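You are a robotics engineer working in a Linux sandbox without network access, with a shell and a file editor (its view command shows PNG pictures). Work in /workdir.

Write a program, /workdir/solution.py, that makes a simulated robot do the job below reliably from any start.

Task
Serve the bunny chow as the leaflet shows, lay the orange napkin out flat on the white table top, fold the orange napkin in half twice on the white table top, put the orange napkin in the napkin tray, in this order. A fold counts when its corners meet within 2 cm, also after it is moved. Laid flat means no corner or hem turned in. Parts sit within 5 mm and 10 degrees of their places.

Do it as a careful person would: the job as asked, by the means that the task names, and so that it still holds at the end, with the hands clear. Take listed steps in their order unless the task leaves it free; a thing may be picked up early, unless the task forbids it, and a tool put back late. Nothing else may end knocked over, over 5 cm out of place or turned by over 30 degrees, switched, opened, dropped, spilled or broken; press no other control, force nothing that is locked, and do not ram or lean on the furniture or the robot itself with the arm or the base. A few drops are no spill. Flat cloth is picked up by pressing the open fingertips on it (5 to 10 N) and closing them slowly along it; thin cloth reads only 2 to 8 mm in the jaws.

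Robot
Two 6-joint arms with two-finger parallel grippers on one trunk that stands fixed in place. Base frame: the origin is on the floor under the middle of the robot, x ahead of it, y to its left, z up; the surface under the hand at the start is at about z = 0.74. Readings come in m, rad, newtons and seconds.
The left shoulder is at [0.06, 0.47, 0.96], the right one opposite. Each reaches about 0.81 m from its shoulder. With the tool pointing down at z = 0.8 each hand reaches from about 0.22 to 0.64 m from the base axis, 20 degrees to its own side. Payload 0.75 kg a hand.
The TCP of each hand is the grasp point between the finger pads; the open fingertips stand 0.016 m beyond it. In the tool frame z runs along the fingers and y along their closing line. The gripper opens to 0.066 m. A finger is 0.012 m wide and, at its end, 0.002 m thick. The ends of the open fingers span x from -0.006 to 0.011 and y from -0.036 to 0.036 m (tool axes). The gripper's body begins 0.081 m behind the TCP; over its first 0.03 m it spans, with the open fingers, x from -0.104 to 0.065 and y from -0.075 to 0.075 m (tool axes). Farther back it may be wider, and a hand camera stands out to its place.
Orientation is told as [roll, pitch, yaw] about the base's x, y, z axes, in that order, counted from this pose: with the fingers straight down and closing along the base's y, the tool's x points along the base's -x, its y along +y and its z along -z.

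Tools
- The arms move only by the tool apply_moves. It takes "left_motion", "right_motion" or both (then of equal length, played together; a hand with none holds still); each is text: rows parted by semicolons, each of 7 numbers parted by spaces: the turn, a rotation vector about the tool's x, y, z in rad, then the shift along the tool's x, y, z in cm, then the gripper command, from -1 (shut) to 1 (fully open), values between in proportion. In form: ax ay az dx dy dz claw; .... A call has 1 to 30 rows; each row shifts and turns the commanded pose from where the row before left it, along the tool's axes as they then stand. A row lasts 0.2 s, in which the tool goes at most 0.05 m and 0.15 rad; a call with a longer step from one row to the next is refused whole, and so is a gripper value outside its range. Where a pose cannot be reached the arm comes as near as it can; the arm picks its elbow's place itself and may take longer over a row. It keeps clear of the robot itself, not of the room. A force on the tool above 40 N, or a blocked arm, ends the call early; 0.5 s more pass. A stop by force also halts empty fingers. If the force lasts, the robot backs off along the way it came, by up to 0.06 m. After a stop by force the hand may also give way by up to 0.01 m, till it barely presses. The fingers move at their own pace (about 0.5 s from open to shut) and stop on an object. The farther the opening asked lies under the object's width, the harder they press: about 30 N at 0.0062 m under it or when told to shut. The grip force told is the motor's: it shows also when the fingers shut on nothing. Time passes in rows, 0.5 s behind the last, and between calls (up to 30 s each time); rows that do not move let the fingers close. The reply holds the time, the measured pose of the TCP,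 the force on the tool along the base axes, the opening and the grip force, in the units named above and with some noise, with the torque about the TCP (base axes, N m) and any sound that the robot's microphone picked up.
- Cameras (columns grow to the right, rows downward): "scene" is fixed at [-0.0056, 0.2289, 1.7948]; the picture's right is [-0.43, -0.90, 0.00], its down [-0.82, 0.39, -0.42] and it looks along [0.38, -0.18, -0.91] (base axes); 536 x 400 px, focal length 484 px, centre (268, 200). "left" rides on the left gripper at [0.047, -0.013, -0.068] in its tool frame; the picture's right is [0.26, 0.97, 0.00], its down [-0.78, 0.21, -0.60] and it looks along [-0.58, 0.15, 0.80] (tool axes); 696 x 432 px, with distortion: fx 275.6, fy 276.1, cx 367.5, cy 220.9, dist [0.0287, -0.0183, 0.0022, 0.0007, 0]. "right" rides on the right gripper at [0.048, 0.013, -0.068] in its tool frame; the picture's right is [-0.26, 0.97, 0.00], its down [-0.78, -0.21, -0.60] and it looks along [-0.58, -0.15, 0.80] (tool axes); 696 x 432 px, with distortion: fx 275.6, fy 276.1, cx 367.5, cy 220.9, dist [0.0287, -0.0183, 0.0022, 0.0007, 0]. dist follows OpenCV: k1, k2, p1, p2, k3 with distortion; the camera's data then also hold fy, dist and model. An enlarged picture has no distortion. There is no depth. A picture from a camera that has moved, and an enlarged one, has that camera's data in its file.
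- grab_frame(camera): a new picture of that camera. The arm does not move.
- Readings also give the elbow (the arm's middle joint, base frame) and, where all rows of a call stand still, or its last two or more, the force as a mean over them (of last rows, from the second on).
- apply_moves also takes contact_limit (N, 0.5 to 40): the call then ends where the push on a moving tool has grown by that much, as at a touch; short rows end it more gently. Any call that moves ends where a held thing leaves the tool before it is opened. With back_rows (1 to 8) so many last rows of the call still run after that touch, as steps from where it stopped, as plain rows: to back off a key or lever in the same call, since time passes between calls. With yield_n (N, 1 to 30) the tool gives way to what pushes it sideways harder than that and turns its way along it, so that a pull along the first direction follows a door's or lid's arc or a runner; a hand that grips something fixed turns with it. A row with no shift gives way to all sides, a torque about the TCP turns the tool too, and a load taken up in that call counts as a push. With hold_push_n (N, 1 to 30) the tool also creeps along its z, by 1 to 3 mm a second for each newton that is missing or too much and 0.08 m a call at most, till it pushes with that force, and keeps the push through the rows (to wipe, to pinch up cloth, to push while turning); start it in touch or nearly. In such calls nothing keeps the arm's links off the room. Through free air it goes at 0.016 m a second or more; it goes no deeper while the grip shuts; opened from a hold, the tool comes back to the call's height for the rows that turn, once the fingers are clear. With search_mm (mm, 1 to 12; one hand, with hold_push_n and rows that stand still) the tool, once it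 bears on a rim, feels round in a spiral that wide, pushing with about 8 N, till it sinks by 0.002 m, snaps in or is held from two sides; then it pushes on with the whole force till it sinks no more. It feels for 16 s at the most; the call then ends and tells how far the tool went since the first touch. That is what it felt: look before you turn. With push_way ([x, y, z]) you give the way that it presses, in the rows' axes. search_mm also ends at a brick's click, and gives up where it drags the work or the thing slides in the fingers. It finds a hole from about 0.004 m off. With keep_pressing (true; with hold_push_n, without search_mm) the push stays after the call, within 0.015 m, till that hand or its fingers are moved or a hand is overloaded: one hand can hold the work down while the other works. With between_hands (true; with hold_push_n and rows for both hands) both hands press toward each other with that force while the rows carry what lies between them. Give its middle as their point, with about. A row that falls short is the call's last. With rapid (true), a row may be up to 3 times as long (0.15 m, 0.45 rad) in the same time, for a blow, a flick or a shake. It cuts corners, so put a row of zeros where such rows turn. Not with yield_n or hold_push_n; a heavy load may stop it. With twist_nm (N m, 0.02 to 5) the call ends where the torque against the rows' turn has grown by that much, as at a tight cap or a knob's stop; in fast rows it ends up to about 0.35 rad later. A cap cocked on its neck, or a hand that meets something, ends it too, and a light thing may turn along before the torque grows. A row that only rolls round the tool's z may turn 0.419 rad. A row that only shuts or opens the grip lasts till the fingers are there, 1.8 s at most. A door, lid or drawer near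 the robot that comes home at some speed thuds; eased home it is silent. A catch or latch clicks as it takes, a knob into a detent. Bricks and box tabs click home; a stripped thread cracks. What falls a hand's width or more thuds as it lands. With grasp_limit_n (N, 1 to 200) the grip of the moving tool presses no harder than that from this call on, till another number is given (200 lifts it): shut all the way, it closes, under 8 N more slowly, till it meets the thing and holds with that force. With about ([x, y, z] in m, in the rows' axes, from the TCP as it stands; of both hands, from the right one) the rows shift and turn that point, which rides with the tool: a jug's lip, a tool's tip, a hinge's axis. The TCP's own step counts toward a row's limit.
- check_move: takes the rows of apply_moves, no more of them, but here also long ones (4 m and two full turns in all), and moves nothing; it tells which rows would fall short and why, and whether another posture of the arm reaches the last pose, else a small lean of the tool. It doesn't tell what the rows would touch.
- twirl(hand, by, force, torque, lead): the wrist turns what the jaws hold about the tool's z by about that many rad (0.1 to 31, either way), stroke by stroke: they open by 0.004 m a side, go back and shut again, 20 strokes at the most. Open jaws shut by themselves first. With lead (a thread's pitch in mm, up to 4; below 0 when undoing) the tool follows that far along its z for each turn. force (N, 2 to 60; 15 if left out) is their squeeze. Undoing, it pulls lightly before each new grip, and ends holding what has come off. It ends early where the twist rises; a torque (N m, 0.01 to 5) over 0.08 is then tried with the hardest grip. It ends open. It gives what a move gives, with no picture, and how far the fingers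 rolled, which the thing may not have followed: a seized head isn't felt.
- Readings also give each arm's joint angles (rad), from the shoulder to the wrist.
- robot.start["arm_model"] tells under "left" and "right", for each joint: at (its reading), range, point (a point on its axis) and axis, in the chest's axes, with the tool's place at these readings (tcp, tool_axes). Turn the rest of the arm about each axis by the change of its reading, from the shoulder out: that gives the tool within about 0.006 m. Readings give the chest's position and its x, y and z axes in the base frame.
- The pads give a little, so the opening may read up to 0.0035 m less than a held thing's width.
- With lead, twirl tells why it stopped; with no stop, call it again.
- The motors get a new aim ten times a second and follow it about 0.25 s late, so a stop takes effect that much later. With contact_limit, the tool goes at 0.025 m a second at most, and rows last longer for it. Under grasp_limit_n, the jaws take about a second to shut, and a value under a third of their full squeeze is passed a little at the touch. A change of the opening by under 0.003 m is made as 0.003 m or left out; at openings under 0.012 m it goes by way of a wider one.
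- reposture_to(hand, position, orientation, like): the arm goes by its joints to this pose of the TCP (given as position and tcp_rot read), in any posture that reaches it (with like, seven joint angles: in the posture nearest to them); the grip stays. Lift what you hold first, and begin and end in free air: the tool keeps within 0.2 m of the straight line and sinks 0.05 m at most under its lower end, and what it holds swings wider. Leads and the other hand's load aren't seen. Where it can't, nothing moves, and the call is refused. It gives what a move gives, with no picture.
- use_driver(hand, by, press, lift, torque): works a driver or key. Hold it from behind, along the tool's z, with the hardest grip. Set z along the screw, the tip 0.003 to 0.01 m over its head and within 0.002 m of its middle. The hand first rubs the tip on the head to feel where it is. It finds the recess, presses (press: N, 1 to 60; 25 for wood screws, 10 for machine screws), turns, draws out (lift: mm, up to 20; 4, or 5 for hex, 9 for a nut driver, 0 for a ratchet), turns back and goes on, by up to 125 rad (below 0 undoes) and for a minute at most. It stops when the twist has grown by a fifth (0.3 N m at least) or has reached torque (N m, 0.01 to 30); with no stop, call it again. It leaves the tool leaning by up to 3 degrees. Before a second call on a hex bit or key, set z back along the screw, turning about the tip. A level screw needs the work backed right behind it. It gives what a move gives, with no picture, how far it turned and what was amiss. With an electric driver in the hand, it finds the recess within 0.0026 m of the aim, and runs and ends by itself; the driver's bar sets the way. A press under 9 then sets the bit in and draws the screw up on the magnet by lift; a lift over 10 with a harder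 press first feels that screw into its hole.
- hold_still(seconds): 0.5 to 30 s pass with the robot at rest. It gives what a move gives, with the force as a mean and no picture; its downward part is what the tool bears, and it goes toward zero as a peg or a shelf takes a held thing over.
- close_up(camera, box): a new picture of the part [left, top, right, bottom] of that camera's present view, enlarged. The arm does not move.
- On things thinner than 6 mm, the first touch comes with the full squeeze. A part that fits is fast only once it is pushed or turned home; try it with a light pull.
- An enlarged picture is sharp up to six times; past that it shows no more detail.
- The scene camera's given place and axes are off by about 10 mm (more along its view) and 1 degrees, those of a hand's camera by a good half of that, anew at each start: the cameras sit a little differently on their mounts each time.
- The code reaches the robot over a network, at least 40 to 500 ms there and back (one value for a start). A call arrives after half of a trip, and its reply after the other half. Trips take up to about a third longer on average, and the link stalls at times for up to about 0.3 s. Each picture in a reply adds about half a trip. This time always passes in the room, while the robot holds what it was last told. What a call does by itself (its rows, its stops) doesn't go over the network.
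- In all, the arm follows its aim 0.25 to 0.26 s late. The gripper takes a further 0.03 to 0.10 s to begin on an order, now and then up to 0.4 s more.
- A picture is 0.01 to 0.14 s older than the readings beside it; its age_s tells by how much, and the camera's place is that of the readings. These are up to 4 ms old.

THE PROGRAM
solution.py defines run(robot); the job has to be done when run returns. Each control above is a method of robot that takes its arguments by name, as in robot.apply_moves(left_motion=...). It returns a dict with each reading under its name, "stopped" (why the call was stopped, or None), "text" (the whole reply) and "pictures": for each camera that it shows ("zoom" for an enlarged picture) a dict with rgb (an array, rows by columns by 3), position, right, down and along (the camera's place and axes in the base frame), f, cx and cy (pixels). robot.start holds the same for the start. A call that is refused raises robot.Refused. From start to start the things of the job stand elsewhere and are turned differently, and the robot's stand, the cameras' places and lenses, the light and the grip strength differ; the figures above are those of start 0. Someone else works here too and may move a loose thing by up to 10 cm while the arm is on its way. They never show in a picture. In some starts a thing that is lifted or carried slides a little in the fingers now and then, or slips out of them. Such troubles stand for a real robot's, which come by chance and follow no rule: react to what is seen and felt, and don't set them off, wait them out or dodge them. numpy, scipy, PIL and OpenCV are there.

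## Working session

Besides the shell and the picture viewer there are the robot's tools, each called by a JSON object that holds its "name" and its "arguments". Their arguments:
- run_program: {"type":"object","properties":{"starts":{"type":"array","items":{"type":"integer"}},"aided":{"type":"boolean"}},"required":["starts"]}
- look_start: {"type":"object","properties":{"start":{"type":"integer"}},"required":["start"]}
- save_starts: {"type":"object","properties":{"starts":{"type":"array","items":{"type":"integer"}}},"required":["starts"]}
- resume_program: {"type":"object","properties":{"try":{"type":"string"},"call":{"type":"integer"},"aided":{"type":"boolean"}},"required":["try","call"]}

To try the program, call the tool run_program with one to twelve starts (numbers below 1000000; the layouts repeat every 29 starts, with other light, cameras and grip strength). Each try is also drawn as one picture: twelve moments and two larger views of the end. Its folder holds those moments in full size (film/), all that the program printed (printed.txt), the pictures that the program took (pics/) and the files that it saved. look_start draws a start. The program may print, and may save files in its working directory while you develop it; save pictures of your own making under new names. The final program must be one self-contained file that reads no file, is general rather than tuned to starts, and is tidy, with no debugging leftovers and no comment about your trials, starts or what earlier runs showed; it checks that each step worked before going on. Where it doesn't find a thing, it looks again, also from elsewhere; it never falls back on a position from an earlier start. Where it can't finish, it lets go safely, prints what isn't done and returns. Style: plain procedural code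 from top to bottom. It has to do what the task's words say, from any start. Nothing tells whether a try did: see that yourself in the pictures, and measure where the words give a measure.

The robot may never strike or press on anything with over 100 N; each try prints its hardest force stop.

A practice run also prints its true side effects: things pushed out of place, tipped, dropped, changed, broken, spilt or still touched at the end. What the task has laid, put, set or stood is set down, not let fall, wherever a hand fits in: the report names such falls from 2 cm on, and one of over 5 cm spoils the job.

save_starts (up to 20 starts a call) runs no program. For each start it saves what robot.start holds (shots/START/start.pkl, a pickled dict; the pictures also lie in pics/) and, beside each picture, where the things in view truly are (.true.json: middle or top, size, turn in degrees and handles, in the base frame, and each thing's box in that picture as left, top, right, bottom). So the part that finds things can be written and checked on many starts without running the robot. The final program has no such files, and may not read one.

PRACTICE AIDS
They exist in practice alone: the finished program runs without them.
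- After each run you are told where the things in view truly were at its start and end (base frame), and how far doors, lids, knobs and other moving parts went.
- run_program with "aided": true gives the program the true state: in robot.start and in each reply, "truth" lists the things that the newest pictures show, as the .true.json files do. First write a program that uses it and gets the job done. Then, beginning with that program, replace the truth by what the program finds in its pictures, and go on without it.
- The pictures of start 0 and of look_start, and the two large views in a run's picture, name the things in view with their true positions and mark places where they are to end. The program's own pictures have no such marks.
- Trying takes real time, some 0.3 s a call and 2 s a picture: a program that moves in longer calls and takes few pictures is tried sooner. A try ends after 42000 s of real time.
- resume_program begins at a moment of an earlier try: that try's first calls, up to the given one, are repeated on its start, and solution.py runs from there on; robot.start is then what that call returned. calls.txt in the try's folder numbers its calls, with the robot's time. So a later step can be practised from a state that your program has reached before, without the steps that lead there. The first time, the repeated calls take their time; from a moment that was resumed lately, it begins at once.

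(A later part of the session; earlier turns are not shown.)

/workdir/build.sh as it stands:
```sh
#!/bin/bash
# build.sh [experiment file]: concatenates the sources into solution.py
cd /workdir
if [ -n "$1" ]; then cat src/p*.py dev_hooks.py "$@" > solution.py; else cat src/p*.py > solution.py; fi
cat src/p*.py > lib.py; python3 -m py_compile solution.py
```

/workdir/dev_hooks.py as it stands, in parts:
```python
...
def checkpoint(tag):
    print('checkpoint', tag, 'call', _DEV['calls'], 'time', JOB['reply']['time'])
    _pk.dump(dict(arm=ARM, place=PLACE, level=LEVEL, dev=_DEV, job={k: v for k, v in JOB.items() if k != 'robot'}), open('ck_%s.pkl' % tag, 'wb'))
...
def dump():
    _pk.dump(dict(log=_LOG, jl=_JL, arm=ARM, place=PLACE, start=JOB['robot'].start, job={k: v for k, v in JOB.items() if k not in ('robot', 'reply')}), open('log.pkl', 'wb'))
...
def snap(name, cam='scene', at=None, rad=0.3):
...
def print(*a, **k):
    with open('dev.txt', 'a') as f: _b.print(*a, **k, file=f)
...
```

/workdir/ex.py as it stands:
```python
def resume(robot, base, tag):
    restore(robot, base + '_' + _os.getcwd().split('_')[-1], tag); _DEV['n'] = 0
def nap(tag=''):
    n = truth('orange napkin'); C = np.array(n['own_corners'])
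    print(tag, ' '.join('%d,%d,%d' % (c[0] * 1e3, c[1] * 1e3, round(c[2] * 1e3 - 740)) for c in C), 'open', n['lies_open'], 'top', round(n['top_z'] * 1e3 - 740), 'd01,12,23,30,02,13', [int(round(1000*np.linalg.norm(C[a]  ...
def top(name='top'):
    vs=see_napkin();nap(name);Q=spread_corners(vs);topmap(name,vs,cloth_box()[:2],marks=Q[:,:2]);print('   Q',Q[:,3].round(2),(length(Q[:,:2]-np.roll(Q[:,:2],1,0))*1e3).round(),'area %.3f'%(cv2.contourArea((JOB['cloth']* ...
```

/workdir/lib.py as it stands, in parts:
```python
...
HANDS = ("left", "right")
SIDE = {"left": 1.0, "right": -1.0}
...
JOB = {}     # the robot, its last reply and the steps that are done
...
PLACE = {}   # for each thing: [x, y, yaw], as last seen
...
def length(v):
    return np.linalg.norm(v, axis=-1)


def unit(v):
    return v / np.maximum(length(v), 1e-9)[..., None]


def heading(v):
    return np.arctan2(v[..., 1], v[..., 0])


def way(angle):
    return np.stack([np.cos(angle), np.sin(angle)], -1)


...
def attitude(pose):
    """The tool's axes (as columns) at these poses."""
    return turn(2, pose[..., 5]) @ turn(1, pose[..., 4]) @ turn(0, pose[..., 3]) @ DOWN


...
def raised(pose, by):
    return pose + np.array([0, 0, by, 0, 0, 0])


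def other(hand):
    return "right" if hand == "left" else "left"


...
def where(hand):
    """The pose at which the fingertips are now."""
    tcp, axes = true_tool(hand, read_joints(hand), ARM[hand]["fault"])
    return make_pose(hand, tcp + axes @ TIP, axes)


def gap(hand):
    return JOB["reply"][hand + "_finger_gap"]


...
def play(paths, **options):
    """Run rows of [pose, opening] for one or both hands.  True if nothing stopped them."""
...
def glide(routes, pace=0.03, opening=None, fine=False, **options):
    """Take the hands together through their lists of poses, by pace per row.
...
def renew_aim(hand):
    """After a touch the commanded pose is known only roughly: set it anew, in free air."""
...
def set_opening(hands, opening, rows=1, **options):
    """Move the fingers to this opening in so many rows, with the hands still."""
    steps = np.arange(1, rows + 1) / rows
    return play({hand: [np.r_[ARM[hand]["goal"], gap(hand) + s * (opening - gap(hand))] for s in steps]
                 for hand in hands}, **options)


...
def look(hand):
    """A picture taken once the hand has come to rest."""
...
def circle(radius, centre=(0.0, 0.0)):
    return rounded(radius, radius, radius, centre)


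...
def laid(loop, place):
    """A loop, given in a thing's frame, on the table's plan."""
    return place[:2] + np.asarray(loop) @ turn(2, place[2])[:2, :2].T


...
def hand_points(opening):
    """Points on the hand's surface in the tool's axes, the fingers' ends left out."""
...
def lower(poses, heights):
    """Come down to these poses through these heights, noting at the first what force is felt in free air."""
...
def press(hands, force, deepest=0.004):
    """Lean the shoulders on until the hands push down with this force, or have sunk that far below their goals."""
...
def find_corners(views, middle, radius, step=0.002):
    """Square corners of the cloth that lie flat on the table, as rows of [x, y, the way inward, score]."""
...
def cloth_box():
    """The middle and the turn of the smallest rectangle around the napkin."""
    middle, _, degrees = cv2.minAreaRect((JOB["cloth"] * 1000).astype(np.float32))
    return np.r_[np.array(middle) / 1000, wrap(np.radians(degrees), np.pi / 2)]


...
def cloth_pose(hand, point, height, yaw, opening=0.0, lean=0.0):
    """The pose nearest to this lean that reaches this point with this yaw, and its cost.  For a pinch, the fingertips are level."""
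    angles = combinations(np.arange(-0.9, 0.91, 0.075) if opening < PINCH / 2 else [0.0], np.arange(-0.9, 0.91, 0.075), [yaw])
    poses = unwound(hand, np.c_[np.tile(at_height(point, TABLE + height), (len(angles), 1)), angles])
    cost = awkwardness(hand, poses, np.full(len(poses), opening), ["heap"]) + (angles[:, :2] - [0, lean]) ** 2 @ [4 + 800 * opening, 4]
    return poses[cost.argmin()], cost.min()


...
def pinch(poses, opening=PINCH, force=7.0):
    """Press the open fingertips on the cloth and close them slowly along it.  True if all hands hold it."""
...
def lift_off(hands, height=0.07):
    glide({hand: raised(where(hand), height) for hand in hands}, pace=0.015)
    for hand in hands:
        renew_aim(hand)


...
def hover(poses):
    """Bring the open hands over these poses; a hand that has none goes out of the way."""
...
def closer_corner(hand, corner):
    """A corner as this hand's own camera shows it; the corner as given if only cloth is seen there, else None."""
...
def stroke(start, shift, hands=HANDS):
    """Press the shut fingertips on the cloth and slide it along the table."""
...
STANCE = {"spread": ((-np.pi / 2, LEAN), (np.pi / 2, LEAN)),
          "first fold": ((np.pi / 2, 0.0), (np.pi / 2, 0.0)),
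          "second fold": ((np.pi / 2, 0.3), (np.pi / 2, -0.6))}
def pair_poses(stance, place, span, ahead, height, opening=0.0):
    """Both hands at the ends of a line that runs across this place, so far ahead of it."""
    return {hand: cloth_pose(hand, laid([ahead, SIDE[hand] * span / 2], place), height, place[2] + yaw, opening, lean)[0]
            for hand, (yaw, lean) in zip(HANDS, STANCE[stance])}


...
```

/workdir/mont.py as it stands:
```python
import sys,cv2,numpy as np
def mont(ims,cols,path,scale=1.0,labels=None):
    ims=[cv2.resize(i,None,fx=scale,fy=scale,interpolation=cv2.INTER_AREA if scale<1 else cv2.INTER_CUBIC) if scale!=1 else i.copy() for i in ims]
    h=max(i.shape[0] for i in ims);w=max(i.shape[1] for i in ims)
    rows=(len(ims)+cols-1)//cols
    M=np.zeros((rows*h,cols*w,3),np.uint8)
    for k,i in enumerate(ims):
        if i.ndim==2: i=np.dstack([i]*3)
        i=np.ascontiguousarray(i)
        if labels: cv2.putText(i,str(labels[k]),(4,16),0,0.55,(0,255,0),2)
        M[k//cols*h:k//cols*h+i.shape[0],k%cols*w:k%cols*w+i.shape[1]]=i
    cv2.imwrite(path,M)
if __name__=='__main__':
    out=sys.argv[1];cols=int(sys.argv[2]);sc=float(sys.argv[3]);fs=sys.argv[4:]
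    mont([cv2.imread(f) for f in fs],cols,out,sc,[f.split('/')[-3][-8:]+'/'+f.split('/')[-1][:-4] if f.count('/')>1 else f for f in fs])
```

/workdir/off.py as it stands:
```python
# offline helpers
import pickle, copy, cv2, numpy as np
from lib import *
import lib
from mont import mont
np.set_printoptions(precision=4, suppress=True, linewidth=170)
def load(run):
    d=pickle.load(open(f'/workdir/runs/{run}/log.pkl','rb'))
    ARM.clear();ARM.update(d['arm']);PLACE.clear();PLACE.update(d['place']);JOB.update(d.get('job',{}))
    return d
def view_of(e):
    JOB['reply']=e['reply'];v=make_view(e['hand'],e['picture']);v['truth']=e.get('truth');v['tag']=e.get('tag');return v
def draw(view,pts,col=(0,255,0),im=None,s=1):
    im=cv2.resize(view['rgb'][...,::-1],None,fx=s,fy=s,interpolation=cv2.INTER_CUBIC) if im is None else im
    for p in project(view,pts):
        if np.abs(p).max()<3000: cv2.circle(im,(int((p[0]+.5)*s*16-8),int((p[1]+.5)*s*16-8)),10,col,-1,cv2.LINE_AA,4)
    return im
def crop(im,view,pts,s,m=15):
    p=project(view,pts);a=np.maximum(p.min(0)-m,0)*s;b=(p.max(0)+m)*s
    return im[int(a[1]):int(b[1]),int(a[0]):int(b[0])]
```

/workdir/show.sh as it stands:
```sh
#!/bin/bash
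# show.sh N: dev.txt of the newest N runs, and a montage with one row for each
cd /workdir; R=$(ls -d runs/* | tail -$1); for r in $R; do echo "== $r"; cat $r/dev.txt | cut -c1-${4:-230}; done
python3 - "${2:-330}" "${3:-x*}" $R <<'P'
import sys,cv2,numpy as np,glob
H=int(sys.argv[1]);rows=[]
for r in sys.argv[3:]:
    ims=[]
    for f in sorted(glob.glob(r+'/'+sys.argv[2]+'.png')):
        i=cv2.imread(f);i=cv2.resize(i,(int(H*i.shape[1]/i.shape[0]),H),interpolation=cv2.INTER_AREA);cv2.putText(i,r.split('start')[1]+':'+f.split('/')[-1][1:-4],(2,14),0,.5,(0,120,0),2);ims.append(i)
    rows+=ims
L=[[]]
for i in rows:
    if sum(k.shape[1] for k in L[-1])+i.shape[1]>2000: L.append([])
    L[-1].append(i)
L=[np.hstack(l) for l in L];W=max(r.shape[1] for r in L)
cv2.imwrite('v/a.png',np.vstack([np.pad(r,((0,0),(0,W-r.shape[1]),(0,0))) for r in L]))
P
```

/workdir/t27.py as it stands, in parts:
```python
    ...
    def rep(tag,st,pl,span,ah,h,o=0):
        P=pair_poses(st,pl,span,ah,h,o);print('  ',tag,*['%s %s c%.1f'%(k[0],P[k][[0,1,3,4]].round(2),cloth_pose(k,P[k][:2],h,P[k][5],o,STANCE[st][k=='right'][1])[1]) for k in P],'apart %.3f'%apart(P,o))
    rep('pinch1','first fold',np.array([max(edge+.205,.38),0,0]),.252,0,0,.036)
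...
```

```bash
cd /workdir && cat > t28.py <<'P'
from off import *
d=load('065_start13')
def hp(p,o): return p[:3]+hand_points(o)@attitude(p).T
def apart(P,o=0):
    a,b=hp(P['left'],o),hp(P['right'],o);return length(a[:,None]-b).min()
def rep(tag,st,pl,span,ah,h,o=0):
    R={k:cloth_pose(k,laid([ah,SIDE[k]*span/2],pl),h,pl[2]+y,o,l) for k,(y,l) in zip(HANDS,st)};P={k:R[k][0] for k in R}
    print('  ',tag,*['%s %s c%.1f'%(k[0],P[k][[0,1,3,4]].round(2),R[k][1]) for k in P],'apart %.3f'%apart(P,o))
h=np.pi/2
for edge in (.136,.286):
    PLACE['leaflet']=np.array([edge+.41,-.1,0]);PLACE['tray'][0]=edge+.17;print('edge',edge)
    x=max(edge+.175,.39)
    for name,st in (('out',((h,.3),(-h,.3))),('in',((-h,-.7),(h,-.7))),('mix',((h,.3),(h,-.6)))):
      for th in (0,.25):
        print(name,th);pl=np.array([x,0.0,th])
        for ah,z,o in ((-.135,0,.044),(0,.14,0),(.125,.028,.04)): rep('',st,pl,.115,ah,z,o)
P
python3 t28.py
```

```text
edge 0.136
out 0
    l [0.26 0.06 0.   0.22] c0.0 r [ 0.26 -0.06  0.    0.22] c0.0 apart 0.032
    l [ 0.39  0.06 -0.    0.3 ] c0.0 r [ 0.39 -0.06 -0.    0.3 ] c0.0 apart 0.047
    l [0.52 0.06 0.   0.67] c106.6 r [ 0.52 -0.06  0.    0.15] c108.9 apart 0.072
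out 0.25
    l [0.24 0.02 0.   0.15] c109.8 r [ 0.27 -0.09  0.    0.22] c0.0 apart 0.025
    l [ 0.38  0.06 -0.    0.3 ] c0.0 r [ 0.4  -0.06 -0.    0.3 ] c0.0 apart 0.047
    l [0.5  0.09 0.   0.3 ] c0.0 r [ 0.53 -0.02  0.    0.3 ] c200.0 apart 0.047
in 0
    l [ 0.26  0.06  0.   -0.3 ] c0.7 r [ 0.26 -0.06  0.   -0.68] c0.5 apart 0.022
    l [ 0.39  0.06 -0.   -0.68] c0.0 r [ 0.39 -0.06 -0.   -0.68] c0.0 apart 0.065
    l [ 0.52  0.06  0.   -0.82] c5.1 r [ 0.52 -0.06  0.   -0.15] c109.5 apart 0.021
in 0.25
    l [0.24 0.02 0.   0.07] c3.1 r [ 0.27 -0.09  0.   -0.53] c0.1 apart 0.006
    l [ 0.38  0.06 -0.   -0.68] c0.0 r [ 0.4  -0.06 -0.   -0.68] c0.0 apart 0.065
    l [ 0.5   0.09  0.   -0.68] c0.0 r [ 0.53 -0.02  0.   -0.68] c200.0 apart 0.065
mix 0
    l [0.26 0.06 0.   0.22] c0.0 r [ 0.26 -0.06  0.   -0.3 ] c0.4 apart 0.020
    l [ 0.39  0.06 -0.    0.3 ] c0.0 r [ 0.39 -0.06 -0.   -0.6 ] c0.0 apart 0.062
    l [0.52 0.06 0.   0.67] c106.6 r [ 0.52 -0.06  0.   -0.15] c109.1 apart 0.028
mix 0.25
    l [0.24 0.02 0.   0.15] c109.8 r [ 0.27 -0.09  0.   -0.53] c0.0 apart 0.043
    l [ 0.38  0.06 -0.    0.3 ] c0.0 r [ 0.4  -0.06 -0.   -0.6 ] c0.0 apart 0.062
    l [0.5  0.09 0.   0.3 ] c0.0 r [ 0.53 -0.02  0.   -0.6 ] c200.0 apart 0.062
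edge 0.286
out 0
    l [0.33 0.06 0.   0.3 ] c0.0 r [ 0.33 -0.06  0.    0.22] c0.0 apart 0.040
    l [ 0.46  0.06 -0.    0.3 ] c0.0 r [ 0.46 -0.06 -0.    0.3 ] c0.0 apart 0.047
    l [0.59 0.06 0.   0.3 ] c200.0 r [ 0.59 -0.06  0.    0.3 ] c200.0 apart 0.047
out 0.25
    l [0.32 0.02 0.   0.3 ] c0.0 r [ 0.34 -0.09  0.    0.22] c0.0 apart 0.040
    l [ 0.45  0.06 -0.    0.3 ] c0.0 r [ 0.48 -0.06 -0.    0.3 ] c0.0 apart 0.047
    l [0.57 0.09 0.   0.52] c0.3 r [ 0.6  -0.02  0.    0.3 ] c200.0 apart 0.070
in 0
    l [ 0.33  0.06  0.   -0.75] c0.0 r [ 0.33 -0.06  0.   -0.68] c0.0 apart 0.077
    l [ 0.46  0.06 -0.   -0.68] c0.0 r [ 0.46 -0.06 -0.   -0.68] c0.0 apart 0.065
    l [ 0.59  0.06  0.   -0.68] c200.0 r [ 0.59 -0.06  0.   -0.68] c200.0 apart 0.065
in 0.25
    l [ 0.32  0.02  0.   -0.38] c0.6 r [ 0.34 -0.09  0.   -0.53] c0.1 apart 0.010
    l [ 0.45  0.06 -0.   -0.68] c0.0 r [ 0.48 -0.06 -0.   -0.68] c0.0 apart 0.065
    l [ 0.57  0.09  0.   -0.68] c0.0 r [ 0.6  -0.02  0.   -0.68] c200.0 apart 0.065
mix 0
    l [0.33 0.06 0.   0.3 ] c0.0 r [ 0.33 -0.06  0.   -0.68] c0.0 apart 0.074
    l [ 0.46  0.06 -0.    0.3 ] c0.0 r [ 0.46 -0.06 -0.   -0.6 ] c0.0 apart 0.062
    l [0.59 0.06 0.   0.3 ] c200.0 r [ 0.59 -0.06  0.   -0.6 ] c200.0 apart 0.062
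mix 0.25
    l [0.32 0.02 0.   0.3 ] c0.0 r [ 0.34 -0.09  0.   -0.53] c0.0 apart 0.051
    l [ 0.45  0.06 -0.    0.3 ] c0.0 r [ 0.48 -0.06 -0.   -0.6 ] c0.0 apart 0.062
    l [0.57 0.09 0.   0.52] c0.3 r [ 0.6  -0.02  0.   -0.6 ] c200.0 apart 0.086
```

```bash
cd /workdir && cat > e19.py <<'P'
def turn_strip(start, end, span=.24):
    sign=np.sign(end[2]-start[2])
    STANCE['turn']=((-sign*np.pi/2,0.0),)*2
    P=pair_poses('turn',start,span,0,0.0);print(P)
    hover(P);glide({h:raised(P[h],.04) for h in HANDS},pace=.015,opening=0.0)
    lower(P,[.022,.012,.005]);press(HANDS,5.0,.014);st()
    for k in range(4):
        R=[pair_poses('turn',start+(k+s)/4*(end-start),span,0,0.002) for s in (.5,1)]
        glide({h:[r[h] for r in R] for h in HANDS},pace=.012,fine=True);st();nap('turn');press(HANDS,4.0,.008)
    lift_off(HANDS)
    JOB['cloth']=end[:2]+circle(.1)
def fold_over(lift, land, inside=.022, opening=.034, apex=.145, lean=-.4, drop=.028, force=7.0, side=.014, out=1, tip=.03):
    H=list(lift)
    d = unit(sum(land[h][:2]-lift[h][:2] for h in H)); 
    S = {h: way(heading(d)+np.pi/2)*np.sign(way(heading(d)+np.pi/2)@(lift[other(h)][:2]-lift[h][:2])) for h in H}
    def at(h,p,z,op=0.0): return cloth_pose(h,p,z,heading(out*S[h]),op,lean)[0]
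    def grasp():
        P={h: at(h,lift[h][:2]+(inside-opening/2)*d+side*S[h],0.0,opening) for h in H}
        for h in H: P[h][3]+=tip*np.sign(attitude(P[h])[:2,1]@d)/np.cos(P[h][4])
        return P
    def go(route): glide({h:[p[h] for p in route] for h in H},.015)
    hover(grasp())
    for h in H:
        c=closer_corner(h,lift[h])
        if c is not None: lift[h]=c
    P=grasp();print(P,[attitude(P[h])[:,1].round(2) for h in H])
    ok=pinch(P,opening,force);nap('pinched')
    for h in H: snap('p',h)
    if not ok: return
    A={h:where(h)[:2] for h in H}
    for h in H: land[h]=land[h]-np.r_[(opening/2-.004)*d,0,0]
    def pt(back,z): return {h: at(h,land[h][:2]-back*d+side*S[h],z) for h in H}
    L=np.mean([length(land[h][:2]-A[h]) for h in H]);print('L',L)
    mid=np.mean([land[h][:2] for h in H],0)-.07*d
    def again():
        for h in H:
            v=look(h);f=find_corners([v],land[h][:2],.03,.002);print('   land',h,land[h],f[:1])
            if len(f): land[h]=f[0]
    go([pt(L-.06,.075),pt(.138,apex)]);nap('apex');snap('apex',at=[*mid,.78],rad=.22)
    go([pt(.09,.105),pt(.055,.06)]);nap('late');again()
    go([pt(.006+inside,drop)]);nap('down');st('',H)
    for h in H: snap('d',h)
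    play({h:[np.r_[pt(b,drop)[h],o] for b,o in ((.002+inside,0),(.02,.05),(.014,.05),(.008,.05))] for h in H});nap('open');st('',H)
    lift_off(H);nap('off')
    JOB['cloth']=mid+circle(.1)
def run(robot):
    resume(robot,'065','f1')
    try:
        vs,Q=top();b=cloth_box()
        turn_strip(b,np.array([.395,0.0,np.pi/2]));vs,Q=top();checkpoint('turned')
        fold_over(dict(left=Q[1],right=Q[2]),dict(left=Q[0],right=Q[3]),inside=.028,opening=.04,force=8,lean=.3,out=-1,tip=.07,apex=.14);vs,Q=top();checkpoint('f2')
    finally: dump()
P
./build.sh ex.py e19.py
```

```text
(no output)
```

{"name": "resume_program", "arguments": {"try": "065_start13", "call": 389, "aided": true}}

```text
start 13: the program ran to its end; ended at 686 s after 69 calls; force stops 0; side effects: none; picture: runs/066_start13/film.png
truly, at the start (base frame, m): serving board middle [0.319, -0.219, 0.748], turned -88.0 degrees; curry-filled loaf middle [0.512, -0.316, 0.77], turned -111.0 degrees; bread plug middle [0.318, -0.527, 0.752], turned -5.0 degrees; sambal spoon middle [0.523, -0.102, 0.746], turned -70.0 degrees; carrot sambal dish middle [0.562, -0.445, 0.756], turned 80.0 degrees; chutney dish middle [0.366, -0.397, 0.756], turned -163.0 degrees; raita dish middle [0.291, -0.387, 0.756], turned 123.0 degrees; orange napkin middle [0.392, 0.056, 0.756], its own corners [[0.351, 0.074, 0.74], [0.337, 0.007, 0.755], [0.47, -0.067, 0.741], [0.454, 0.163, 0.743]], 35% lying open; white table top top [0.506, -0.01, 0.74], turned -90.0 degrees; tray top [0.331, 0.303, 0.745], turned -92.0 degrees; napkin tray middle [0.331, 0.303, 0.754], turned -92.0 degrees; leaflet middle [0.692, -0.094, 0.873], turned -95.0 degrees
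truly, at the end (base frame, m): serving board middle [0.314, -0.307, 0.748], turned -86.0 degrees; curry-filled loaf middle [0.31, -0.245, 0.779], turned 94.0 degrees; bread plug middle [0.312, -0.246, 0.812], turned 94.0 degrees; sambal spoon middle [0.262, -0.349, 0.755], turned -86.0 degrees; carrot sambal dish middle [0.365, -0.315, 0.765], turned -6.0 degrees; chutney dish middle [0.369, -0.379, 0.765], turned 113.0 degrees; raita dish middle [0.313, -0.352, 0.765], turned 39.0 degrees; orange napkin middle [0.456, -0.007, 0.744], its own corners [[0.389, 0.008, 0.753], [0.526, -0.083, 0.741], [0.527, -0.084, 0.741], [0.527, -0.083, 0.75]], 26% lying open; white table top top [0.506, -0.01, 0.74], turned -90.0 degrees; tray top [0.331, 0.303, 0.745], turned -92.0 degrees; leaflet middle [0.692, -0.094, 0.873], turned -95.0 degrees; napkin tray middle [0.331, 0.303, 0.754], turned -92.0 degrees
```

```bash
cd /workdir && rm runs/*66_start13/x01*; ./show.sh 1 300
```

```text
== runs/066_start13
top 284,155,1 272,-131,1 273,-133,1 288,151,11 open 0.51 top 11 d01,12,23,30,02,13 [286, 2, 285, 11, 288, 283]
   Q [0.81 0.69 0.78 0.8 ] [298. 144. 292. 142.] area 0.472
{'left': array([ 0.349 ,  0.1328,  0.74  , -0.    , -0.    , -1.6038]), 'right': array([ 0.3411, -0.1071,  0.74  , -0.    , -0.    , -1.6038])}
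 t 602.2 l [ 0.3488  0.1323  0.7406  0.0027  0.0012 -1.6027] F[-4.5, 6.3, 9.9] gap 0.0000 g19 r [ 0.3415 -0.1066  0.7432 -0.0003  0.0064 -1.6045] F[-2.6, -1.6, 7.6] gap 0.0000 g19
 t 604.8 l [ 0.3247  0.1232  0.7403  0.009  -0.0079 -1.1893] F[7.2, -4.9, 10.8] gap 0.0000 g19 r [ 0.3981 -0.0961  0.7429  0.0022  0.0124 -1.2041] F[-9.0, -8.0, 9.9] gap 0.0000 g19
turn 255,122,1 342,-147,1 344,-149,1 261,118,11 open 0.5 top 11 d01,12,23,30,02,13 [283, 3, 280, 12, 285, 277]
 t 607.4 l [ 0.2947  0.0961  0.7407  0.004  -0.0097 -0.7904] F[-1.6, 8.1, 14.1] gap 0.0000 g19 r [ 0.4516 -0.0762  0.743   0.0764  0.0058 -0.8024] F[-9.7, -9.1, 11.2] gap 0.0000 g19
turn 230,64,1 419,-148,1 421,-149,1 236,63,11 open 0.51 top 11 d01,12,23,30,02,13 [284, 2, 282, 12, 286, 279]
 t 610.0 l [ 0.279   0.0532  0.7405  0.0015 -0.0057 -0.389 ] F[-1.0, 8.6, 15.1] gap 0.0000 g19 r [ 0.4965 -0.041   0.7437  0.3101 -0.0733 -0.413 ] F[2.5, 2.7, 8.0] gap 0.0000 g19
turn 232,-6,1 495,-122,1 497,-123,1 238,-4,11 open 0.51 top 11 d01,12,23,30,02,13 [287, 2, 285, 12, 290, 283]
 t 612.6 l [ 0.2802  0.0001  0.7405 -0.0047 -0.0076  0.0064] F[-3.6, 10.1, 14.2] gap 0.0000 g19 r [ 0.5213 -0.0044  0.7449  0.3121 -0.3044 -0.0236] F[-9.9, -11.9, 10.5] gap 0.0000 g19
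turn 259,-75,1 548,-83,1 550,-83,1 264,-72,10 open 0.51 top 10 d01,12,23,30,02,13 [289, 2, 286, 11, 291, 284]
top 255,-71,1 541,-88,1 543,-87,1 260,-67,10 open 0.51 top 10 d01,12,23,30,02,13 [287, 2, 284, 11, 288, 282]
   Q [0.8  0.9  0.94 0.48] [144. 298. 144. 292.] area 0.474
checkpoint turned call 422 time 631.8
   corner left [ 0.     0.     0.    -0.013]
   corner right [0.    0.    0.    0.043]
{'left': array([ 0.259 ,  0.06  ,  0.74  , -0.0718,  0.225 ,  1.5166]), 'right': array([ 0.2585, -0.0561,  0.74  ,  0.0718,  0.225 , -1.625 ])} [array([-1.  ,  0.04, -0.07]), array([ 1.  , -0.07,  0.07])]
   [431] stop: None [('right hand out of reach, approached as far as the arm can', "row 2 (row 2: the arm would meet the robot's body; short by 0.006 m and 0.0 rad)")]
   touch [(array([-0.9,  2. ,  2.2]), 10.3), (array([0.9, 2.3, 4. ]), 7.4)] gap [0.0016, 0.0085]
pinched 264,-61,1 526,-83,1 526,-83,1 259,-60,15 open 0.47 top 15 d01,12,23,30,02,13 [263, 0, 268, 15, 263, 268]
L 0.27229119789314304
apex 363,47,20 526,-83,1 526,-84,1 384,-78,142 open 0.3 top 148 d01,12,23,30,02,13 [209, 1, 200, 176, 210, 200]
late 379,27,11 526,-83,1 527,-83,1 466,-84,66 open 0.27 top 71 d01,12,23,30,02,13 [184, 1, 89, 151, 185, 88]
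   land left [0.5338 0.0593 3.84   0.8027] [[0.5318 0.0633 3.84   0.9142]]
   land right [ 0.5258 -0.0847  2.32    0.4829] [[ 0.5258 -0.0807  2.32    0.6878]]
down 388,15,12 526,-83,1 527,-83,1 488,-80,34 open 0.26 top 40 d01,12,23,30,02,13 [170, 1, 51, 140, 170, 50]
 t 666.1 l [ 0.4957  0.0524  0.7634 -0.0591  0.2939  1.5193] F[-0.5, 0.3, 4.3] gap 0.0016 g26 r [ 0.4868 -0.0669  0.7635 -0.0106  0.289  -1.6259] F[-12.2, -9.2, 2.2] gap 0.0083 g15
open 389,8,13 526,-83,1 527,-84,1 527,-83,10 open 0.26 top 32 d01,12,23,30,02,13 [165, 1, 9, 165, 166, 9]
 t 668.6 l [ 0.5207  0.0511  0.7579 -0.1354  0.3615  1.5215] F[5.5, -4.0, 1.4] gap 0.0505 g0 r [ 0.5117 -0.0694  0.7582  0.0547  0.2855 -1.6351] F[-5.0, -4.1, 0.5] gap 0.0505 g0
off 389,8,13 526,-83,1 527,-84,1 527,-83,10 open 0.26 top 32 d01,12,23,30,02,13 [165, 1, 9, 165, 166, 9]
top 389,8,13 526,-83,1 527,-84,1 527,-83,10 open 0.26 top 32 d01,12,23,30,02,13 [165, 1, 9, 165, 166, 9]
   Q [0.7  0.94 0.86 0.77] [148. 144. 152. 150.] area 0.244
checkpoint f2 call 458 time 686.0
```

View /workdir/v/a.png

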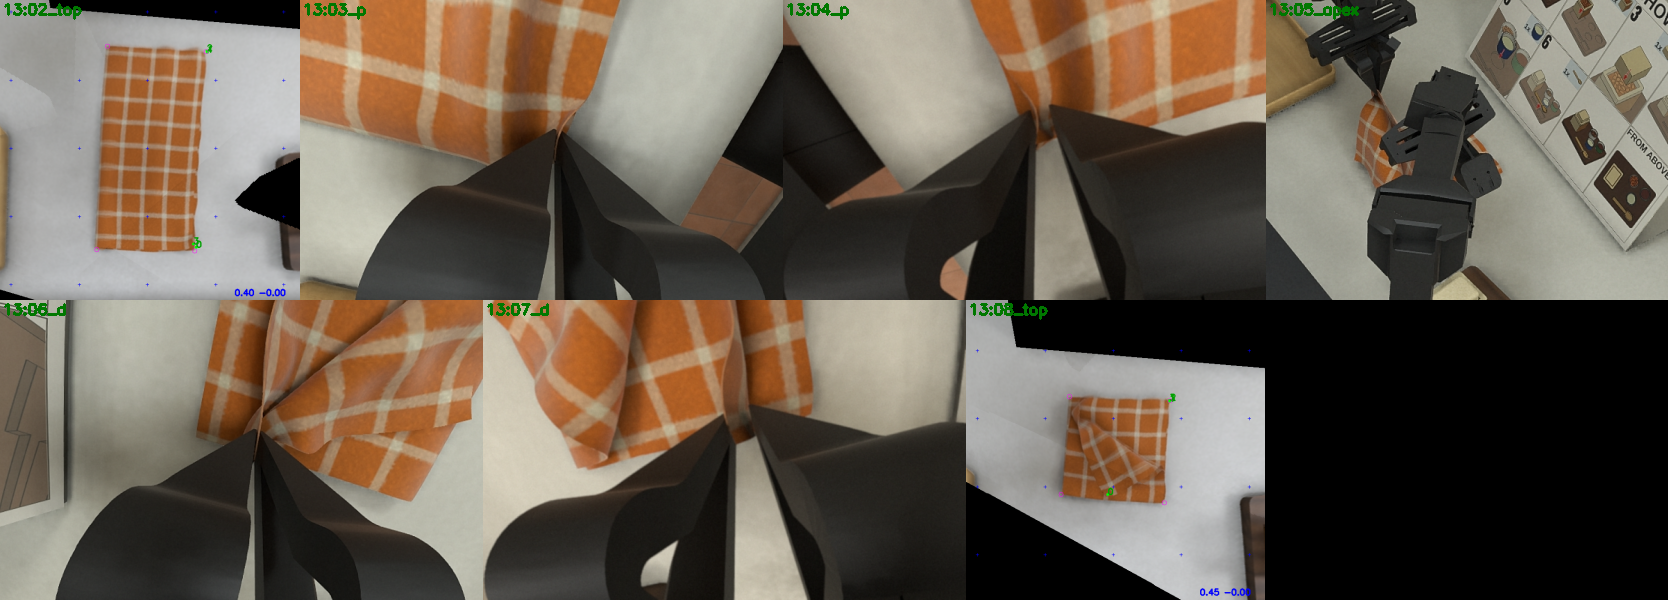

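```bash
cd /workdir && cat > e20.py <<'P'
def trial(lift,d,inside,opening,side,force,tip,lean=.3,out=-1):
    H=list(lift)
    S={h:-SIDE[h]*way(heading(d)+np.pi/2) for h in H}
    def at(h,p,z,op=0.0): return cloth_pose(h,p,z,heading(out*S[h]),op,lean)[0]
    def grasp():
        P={h: at(h,lift[h][:2]+(inside-opening/2)*d+side*S[h],0.0,opening) for h in H}
        for h in H: P[h][3]+=tip*np.sign(attitude(P[h])[:2,1]@d)/np.cos(P[h][4])
        return P
    print('TRIAL',inside,opening,side,force,tip)
    for h in H:
        f=find_corners([look(h)],lift[h][:2],.03)
        if len(f): lift[h]=f[0]
        else: print('no corner',h)
    P=grasp()
    ok=pinch(P,opening,force);nap('  pinched')
    def go(a,z): glide({h:P[h]+np.r_[a*d,z,0,0,0] for h in H},.015)
    go(.02,.05);nap('  lifted');print('  gaps',[gap(h) for h in H]);snap('l','right')
    go(.004+opening/4,.02)
    set_opening(H,.05);glide({h:P[h]+np.r_[-.005*d,.06,0,0,0] for h in H},.015);nap('  off')
    for h in H: renew_aim(h)
def run(robot):
    resume(robot,'066','turned')
    try:
        vs,Q=top();L=dict(left=Q[1],right=Q[2]);d=unit(Q[0,:2]+Q[3,:2]-Q[1,:2]-Q[2,:2])
        stroke(cloth_box()[:2]+.08*d,.05*d,['left']);vs,Q=top();L=dict(left=Q[1],right=Q[2]);d=unit(Q[0,:2]+Q[3,:2]-Q[1,:2]-Q[2,:2])
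        checkpoint('turned')
        hover({h:cloth_pose(h,L[h][:2],0,heading(d)+SIDE[h]*np.pi/2,.04,.3)[0] for h in HANDS})
        for a in [(.035,.046,.02,8,.05),(.028,.04,.02,8,.05),(.022,.034,.02,8,.05),(.044,.056,.02,8,.05),(.035,.046,.028,8,.05),(.028,.04,.012,8,.05),(.035,.046,.012,8,.05),(.044,.056,.012,8,.05)]:
            trial(L,d,*a)
    finally: dump()
P
./build.sh ex.py e20.py
```

```text
(no output)
```

{"name": "resume_program", "arguments": {"try": "066_start13", "call": 422, "aided": true}}

```text
start 13: the program ran to its end; ended at 895 s after 228 calls; force stops 0; side effects: none; picture: runs/067_start13/film.png
truly, at the start (base frame, m): serving board middle [0.319, -0.219, 0.748], turned -88.0 degrees; curry-filled loaf middle [0.512, -0.316, 0.77], turned -111.0 degrees; bread plug middle [0.318, -0.527, 0.752], turned -5.0 degrees; sambal spoon middle [0.523, -0.102, 0.746], turned -70.0 degrees; carrot sambal dish middle [0.562, -0.445, 0.756], turned 80.0 degrees; chutney dish middle [0.366, -0.397, 0.756], turned -163.0 degrees; raita dish middle [0.291, -0.387, 0.756], turned 123.0 degrees; orange napkin middle [0.392, 0.056, 0.756], its own corners [[0.351, 0.074, 0.74], [0.337, 0.007, 0.755], [0.47, -0.067, 0.741], [0.454, 0.163, 0.743]], 35% lying open; white table top top [0.506, -0.01, 0.74], turned -90.0 degrees; tray top [0.331, 0.303, 0.745], turned -92.0 degrees; napkin tray middle [0.331, 0.303, 0.754], turned -92.0 degrees; leaflet middle [0.692, -0.094, 0.873], turned -95.0 degrees
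truly, at the end (base frame, m): serving board middle [0.314, -0.307, 0.748], turned -86.0 degrees; curry-filled loaf middle [0.31, -0.245, 0.779], turned 94.0 degrees; bread plug middle [0.312, -0.246, 0.812], turned 94.0 degrees; sambal spoon middle [0.262, -0.349, 0.755], turned -86.0 degrees; carrot sambal dish middle [0.365, -0.315, 0.765], turned -6.0 degrees; chutney dish middle [0.369, -0.379, 0.765], turned 113.0 degrees; raita dish middle [0.313, -0.352, 0.765], turned 39.0 degrees; orange napkin middle [0.348, 0.036, 0.742], its own corners [[0.193, 0.008, 0.746], [0.477, -0.064, 0.741], [0.475, -0.063, 0.742], [0.197, 0.008, 0.756]], 48% lying open; white table top top [0.506, -0.01, 0.74], turned -90.0 degrees; tray top [0.331, 0.303, 0.745], turned -92.0 degrees; napkin tray middle [0.331, 0.303, 0.754], turned -92.0 degrees
```

```bash
cd /workdir && rm runs/*67_start13/x01*; ./show.sh 1 300
```

```text
== runs/067_start13
top 255,-71,1 541,-88,1 543,-87,1 260,-67,10 open 0.51 top 10 d01,12,23,30,02,13 [287, 2, 284, 11, 288, 282]
   Q [0.79 0.9  0.89 0.5 ] [142. 299. 146. 296.] area 0.476
   stroke left 2.5910838687119893 [ 0.4782 -0.008   0.74   -0.     -0.375  -0.8246] [ 0.5282 -0.0107  0.74   -0.     -0.45   -0.8246]
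   stroked [-0.0043 -0.0059  0.0028 -0.0021 -0.0036 -0.0056] 4.199999999999999
top 295,-68,1 582,-95,1 584,-94,1 300,-64,10 open 0.5 top 10 d01,12,23,30,02,13 [288, 2, 286, 11, 290, 284]
   Q [0.67 0.89 0.93 0.34] [142. 297. 144. 297.] area 0.477
checkpoint turned call 452 time 667.3
TRIAL 0.035 0.046 0.02 8 0.05
   touch [(array([-0.6,  3.2,  2.2]), 8.1), (array([1.1, 1.5, 4.3]), 8.9)] gap [0.005, 0.0103]
  pinched 304,-61,1 565,-100,1 566,-100,2 304,-58,15 open 0.47 top 20 d01,12,23,30,02,13 [264, 1, 266, 14, 265, 265]
  lifted 304,-67,26 564,-99,1 565,-99,1 312,-71,44 open 0.46 top 48 d01,12,23,30,02,13 [263, 1, 258, 20, 264, 257]
  gaps [0.005, 0.0103]
  off 279,-61,1 564,-99,1 565,-99,1 279,-65,8 open 0.5 top 12 d01,12,23,30,02,13 [288, 1, 288, 8, 289, 287]
TRIAL 0.028 0.04 0.02 8 0.05
   touch [(array([-0.3,  1.9,  2.2]), 9.4), (array([0.5, 2.2, 4.3]), 8.2)]   [484] stop: stopped in row 3 (left hand): the held thing left the tool; the commanded pose is now the measured one [('stopped in row 3 (left hand)', 'the
 gap [0.0035, 0.0023]
  pinched 287,-59,1 547,-101,1 548,-101,2 286,-56,16 open 0.47 top 18 d01,12,23,30,02,13 [263, 1, 266, 15, 264, 265]
  lifted 300,-64,37 547,-101,1 548,-101,2 300,-61,52 open 0.45 top 54 d01,12,23,30,02,13 [252, 1, 256, 15, 253, 255]
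  gaps [0.0035, 0.0023]
  off 262,-58,1 547,-101,1 548,-101,2 273,-57,22 open 0.5 top 22 d01,12,23,30,02,13 [288, 1, 279, 24, 289, 278]
TRIAL 0.022 0.034 0.02 8 0.05
   touch [(array([ 2.2, -2.3,  2.4]), 9.4), (array([ 0.4, -0.4,  3.9]), 10.3)] gap [0.005, 0.0027]
  pinched 270,-56,1 530,-105,1 529,-107,1 269,-52,20 open 0.47 top 20 d01,12,23,30,02,13 [265, 2, 266, 19, 264, 267]
  lifted 279,-64,27 526,-105,1 525,-106,1 279,-54,52 open 0.45 top 52 d01,12,23,30,02,13 [252, 1, 257, 27, 251, 257]
  gaps [0.0045, 0.0024]
  off 245,-51,9 526,-105,1 525,-106,1 263,-58,12 open 0.49 top 19 d01,12,23,30,02,13 [286, 1, 267, 20, 285, 267]
TRIAL 0.044 0.056 0.02 8 0.05
   [522] stop: None [('right hand out of reach, approached as far as the arm can', "row 2 (row 2: the arm would meet the robot's body; short by 0.005 m and 0.0 rad)")]
   [523] stop: None [('right hand out of reach, approached as far as the arm can', "row 1 (row 1: the arm would meet the robot's body; short by 0.007 m and 0.0 rad)")]
   [524] stop: None [('right hand out of reach, approached as far as the arm can', "row 1 (row 1: the arm would meet the robot's body; short by 0.006 m and 0.017 rad)")]
   [525] stop: None [('right hand out of reach, approached as far as the arm can', "row 1 (row 1: the arm would meet the robot's body; short by 0.007 m and 0.017 rad)")]
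   [526] stop: None [('right hand out of reach, approached as far as the arm can', "row 1 (row 1: the arm would meet the robot's body; short by 0.005 m and 0.017 rad)")]
   [527] stop: None [('right hand out of reach, approached as far as the arm can', "row 1 (row 1: the arm would meet the robot's body; short by 0.005 m and 0.017 rad)")]
   [528] stop: None [('right hand out of reach, approached as far as the arm can', "row 1 (row 1: the arm would meet the robot's body; short by 0.006 m and 0.017 rad)")]
   [529] stop: None [('right hand out of reach, approached as far as the arm can', "row 1 (row 1: the arm would meet the robot's body; short by 0.006 m and 0.017 rad)")]
   [530] stop: None [('right hand out of reach, approached as far as the arm can', "row 1 (row 1: the arm would meet the robot's body; short by 0.007 m and 0.017 rad)")]
   [531] stop: None [('right hand out of reach, approached as far as the arm can', "row 1 (row 1: the arm would meet the robot's body; short by 0.005 m and 0.017 rad)")]
   touch [(array([-0.5,  1.5,  2.5]), 12.1), (array([ 0.9,  2.5, 16.9]), -0.6)]   [532] stop: stopped in row 6 (left hand): the held thing left the tool; the commanded pose is now the measured one [('stopped in row 6 (left hand)',
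 gap [0.0069, 0.0]
  pinched 234,-57,7 521,-94,1 520,-95,1 244,-54,16 open 0.48 top 18 d01,12,23,30,02,13 [289, 1, 279, 14, 289, 280]
  lifted 232,-38,2 520,-95,1 519,-96,1 240,-36,15 open 0.47 top 54 d01,12,23,30,02,13 [294, 1, 286, 15, 293, 286]
  gaps [0.0062, 0.0]
  off 233,-51,8 520,-95,1 519,-96,1 240,-48,17 open 0.5 top 17 d01,12,23,30,02,13 [290, 1, 284, 12, 290, 284]
TRIAL 0.035 0.046 0.028 8 0.05
   [550] stop: None [('right hand out of reach, approached as far as the arm can', "row 2 (row 2: the arm would meet the robot's body; short by 0.004 m and 0.0 rad)")]
   [551] stop: None [('right hand out of reach, approached as far as the arm can', "row 1 (row 1: the arm would meet the robot's body; short by 0.008 m and 0.0 rad)")]
   [552] stop: None [('right hand out of reach, approached as far as the arm can', "row 1 (row 1: the arm would meet the robot's body; short by 0.006 m and 0.017 rad)")]
   [553] stop: None [('right hand out of reach, approached as far as the arm can', "row 1 (row 1: the arm would meet the robot's body; short by 0.006 m and 0.017 rad)")]
   [554] stop: None [('right hand out of reach, approached as far as the arm can', "row 1 (row 1: the arm would meet the robot's body; short by 0.006 m and 0.017 rad)")]
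   [555] stop: None [('right hand out of reach, approached as far as the arm can', "row 1 (row 1: the arm would meet the robot's body; short by 0.006 m and 0.017 rad)")]
   [556] stop: None [('right hand out of reach, approached as far as the arm can', "row 1 (row 1: the arm would meet the robot's body; short by 0.006 m and 0.017 rad)")]
   [557] stop: None [('right hand out of reach, approached as far as the arm can', "row 1 (row 1: the arm would meet the robot's body; short by 0.006 m and 0.017 rad)")]
   [558] stop: None [('right hand out of reach, approached as far as the arm can', "row 1 (row 1: the arm would meet the robot's body; short by 0.006 m and 0.017 rad)")]
   [559] stop: None [('right hand out of reach, approached as far as the arm can', "row 1 (row 1: the arm would meet the robot's body; short by 0.006 m and 0.017 rad)")]
   touch [(array([4. , 2. , 2.5]), 11.2), (array([ 0.1, -1.6,  8.9]), 0.1)] gap [0.003, 0.0]
  pinched 222,-50,4 511,-82,1 509,-82,2 233,-47,15 open 0.47 top 20 d01,12,23,30,02,13 [291, 2, 279, 16, 289, 281]
  lifted 218,-31,3 507,-83,1 505,-83,2 229,-31,17 open 0.46 top 50 d01,12,23,30,02,13 [294, 2, 281, 18, 292, 283]
  gaps [0.0027, 0.0]
  off 219,-40,6 507,-83,1 505,-83,2 225,-39,16 open 0.49 top 17 d01,12,23,30,02,13 [291, 2, 284, 12, 289, 286]
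TRIAL 0.028 0.04 0.012 8 0.05
   [572] stop: None [('right hand out of reach, approached as far as the arm can', "row 4 (row 4: the arm would meet the robot's body; short by 0.006 m and 0.052 rad)")]
   [574] stop: None [('right hand out of reach, approached as far as the arm can', "row 2 (row 2: the arm would meet the robot's body; short by 0.006 m and 0.0 rad)")]
   [575] stop: None [('right hand out of reach, approached as far as the arm can', "row 1 (row 1: the arm would meet the robot's body; short by 0.008 m and 0.0 rad)")]
   [576] stop: None [('right hand out of reach, approached as far as the arm can', "row 1 (row 1: the arm would meet the robot's body; short by 0.005 m and 0.017 rad)")]
   [577] stop: None [('right hand out of reach, approached as far as the arm can', "row 1 (row 1: the arm would meet the robot's body; short by 0.005 m and 0.017 rad)")]
   [578] stop: None [('right hand out of reach, approached as far as the arm can', "row 1 (row 1: the arm would meet the robot's body; short by 0.006 m and 0.017 rad)")]
   [579] stop: None [('right hand out of reach, approached as far as the arm can', "row 1 (row 1: the arm would meet the robot's body; short by 0.006 m and 0.017 rad)")]
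   [580] stop: None [('right hand out of reach, approached as far as the arm can', "row 1 (row 1: the arm would meet the robot's body; short by 0.005 m and 0.017 rad)")]
   [581] stop: None [('right hand out of reach, approached as far as the arm can', "row 1 (row 1: the arm would meet the robot's body; short by 0.005 m and 0.017 rad)")]
   [582] stop: None [('right hand out of reach, approached as far as the arm can', "row 1 (row 1: the arm would meet the robot's body; short by 0.005 m and 0.017 rad)")]
   [583] stop: None [('right hand out of reach, approached as far as the arm can', "row 1 (row 1: the arm would meet the robot's body; short by 0.005 m and 0.017 rad)")]
   touch [(array([-1.8,  3.1,  1.6]), 9.0), (array([ 1.9,  4.2, 17.9]), 0.6)] gap [0.0032, 0.0]
  pinched 211,-42,6 501,-73,1 499,-73,2 216,-39,16 open 0.48 top 20 d01,12,23,30,02,13 [292, 2, 285, 12, 290, 287]
  lifted 206,-22,1 496,-72,1 494,-72,2 212,-21,13 open 0.46 top 55 d01,12,23,30,02,13 [294, 2, 287, 13, 292, 289]
  gaps [0.002, 0.0]
   [593] stop: None [('right hand out of reach, approached as far as the arm can', "row 2 (row 2: the arm would meet the robot's body; short by 0.003 m and 0.0 rad)")]
  off 208,-30,7 496,-72,1 494,-72,2 215,-27,18 open 0.49 top 20 d01,12,23,30,02,13 [291, 2, 283, 13, 289, 285]
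TRIAL 0.035 0.046 0.012 8 0.05
   [598] stop: None [('right hand out of reach, approached as far as the arm can', "row 1 (row 1: the arm would meet the robot's body; short by 0.006 m and 0.052 rad)")]
   [599] stop: None [('right hand out of reach, approached as far as the arm can', "row 2 (row 2: the arm would meet the robot's body; short by 0.006 m and 0.052 rad)")]
   [600] stop: None [('right hand out of reach, approached as far as the arm can', "row 1 (row 1: the arm would meet the robot's body; short by 0.004 m and 0.035 rad)")]
   [601] stop: None [('right hand out of reach, approached as far as the arm can', "row 1 (row 1: the arm would meet the robot's body; short by 0.01 m and 0.035 rad)")]
   [602] stop: None [('right hand out of reach, approached as far as the arm can', "row 1 (row 1: the arm would meet the robot's body; short by 0.006 m and 0.017 rad)")]
   [603] stop: None [('right hand out of reach, approached as far as the arm can', "row 1 (row 1: the arm would meet the robot's body; short by 0.007 m and 0.017 rad)")]
   [604] stop: None [('right hand out of reach, approached as far as the arm can', "row 1 (row 1: the arm would meet the robot's body; short by 0.006 m and 0.017 rad)")]
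   [605] stop: None [('right hand out of reach, approached as far as the arm can', "row 1 (row 1: the arm would meet the robot's body; short by 0.005 m and 0.017 rad)")]
   [606] stop: None [('right hand out of reach, approached as far as the arm can', "row 1 (row 1: the arm would meet the robot's body; short by 0.006 m and 0.017 rad)")]
   [607] stop: None [('right hand out of reach, approached as far as the arm can', "row 1 (row 1: the arm would meet the robot's body; short by 0.004 m and 0.017 rad)")]
   [608] stop: None [('right hand out of reach, approached as far as the arm can', "row 1 (row 1: the arm would meet the robot's body; short by 0.006 m and 0.017 rad)")]
   [609] stop: None [('right hand out of reach, approached as far as the arm can', "row 1 (row 1: the arm would meet the robot's body; short by 0.006 m and 0.017 rad)")]
   touch [(array([ 3.2, -5.9,  1.8]), 8.9), (array([ 6.7, -5. , 38.3]), -0.2)]   [610] stop: stopped in row 3 (left hand): the held thing left the tool; the commanded pose is now the measured one [('stopped in row 3 (left hand)', 
 gap [0.0043, 0.0]
  pinched 198,-22,3 489,-63,1 487,-62,2 205,-19,16 open 0.46 top 24 d01,12,23,30,02,13 [294, 2, 286, 15, 292, 288]
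  lifted 208,9,1 487,-64,1 485,-64,2 209,6,9 open 0.45 top 62 d01,12,23,30,02,13 [288, 2, 285, 9, 286, 287]
  gaps [0.0042, 0.0]
   [619] stop: None [('right hand out of reach, approached as far as the arm can', "row 1 (row 1: the arm would meet the robot's body; short by 0.009 m and 0.0 rad)")]
  off 198,-16,6 487,-64,1 485,-64,2 203,-16,16 open 0.5 top 16 d01,12,23,30,02,13 [293, 2, 286, 11, 291, 288]
TRIAL 0.044 0.056 0.012 8 0.05
   [625] stop: stopped in row 2 (right hand): the arm was blocked (arm near the robot's body); the commanded pose is now the measured one [('right hand out of reach, approached as far as the arm can', "row 1 (row 1: the arm would 
   [626] stop: None [('right hand out of reach, approached as far as the arm can', "row 1 (row 1: the arm would meet the robot's body; short by 0.012 m and 0.035 rad)")]
   [627] stop: None [('right hand out of reach, approached as far as the arm can', "row 1 (row 1: the arm would meet the robot's body; short by 0.009 m and 0.017 rad)")]
   [628] stop: None [('right hand out of reach, approached as far as the arm can', "row 1 (row 1: the arm would meet the robot's body; short by 0.011 m and 0.017 rad)")]
   [629] stop: None [('right hand out of reach, approached as far as the arm can', "row 1 (row 1: the arm would meet the robot's body; short by 0.006 m and 0.017 rad)")]
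   [630] stop: None [('right hand out of reach, approached as far as the arm can', "row 1 (row 1: the arm would meet the robot's body; short by 0.005 m and 0.017 rad)")]
   [631] stop: None [('left hand out of reach, approached as far as the arm can', "row 1 (row 1: the arm would meet the robot's body; short by 0.006 m and 0.017 rad)"), ('right hand out of reach, approached as far as the arm can',
   [632] stop: None [('left hand out of reach, approached as far as the arm can', "row 1 (row 1: the arm would meet the robot's body; short by 0.006 m and 0.017 rad)"), ('right hand out of reach, approached as far as the arm can',
   [633] stop: None [('left hand out of reach, approached as far as the arm can', "row 1 (row 1: the arm would meet the robot's body; short by 0.006 m and 0.017 rad)"), ('right hand out of reach, approached as far as the arm can',
   [634] stop: None [('left hand out of reach, approached as far as the arm can', "row 1 (row 1: the arm would meet the robot's body; short by 0.005 m and 0.017 rad)"), ('right hand out of reach, approached as far as the arm can',
   [635] stop: None [('left hand out of reach, approached as far as the arm can', "row 1 (row 1: the arm would meet the robot's body; short by 0.006 m and 0.017 rad)"), ('right hand out of reach, approached as far as the arm can',
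   [636] stop: None [('left hand out of reach, approached as far as the arm can', "row 1 (row 1: the arm would meet the robot's body; short by 0.006 m and 0.017 rad)"), ('right hand out of reach, approached as far as the arm can',
   touch [(array([ 1.1, -4. , 11.3]), -1.3), (array([ 20.6, -13.9,  24.2]), 0.2)] gap [0.0027, 0.0]
  pinched 192,-6,3 482,-61,1 480,-60,2 196,-5,15 open 0.47 top 19 d01,12,23,30,02,13 [295, 2, 290, 13, 293, 292]
  lifted 195,20,1 477,-64,1 475,-63,2 198,20,9 open 0.46 top 49 d01,12,23,30,02,13 [294, 2, 289, 9, 292, 291]
  gaps [0.0027, 0.0]
   [646] stop: stopped in row 2 (right hand): the arm was blocked (arm near the robot's body); the commanded pose is now the measured one [('right hand out of reach, approached as far as the arm can', "row 1 (row 1: the arm would 
  off 193,8,6 477,-64,1 475,-63,2 197,8,16 open 0.48 top 21 d01,12,23,30,02,13 [293, 2, 287, 11, 291, 289]
```

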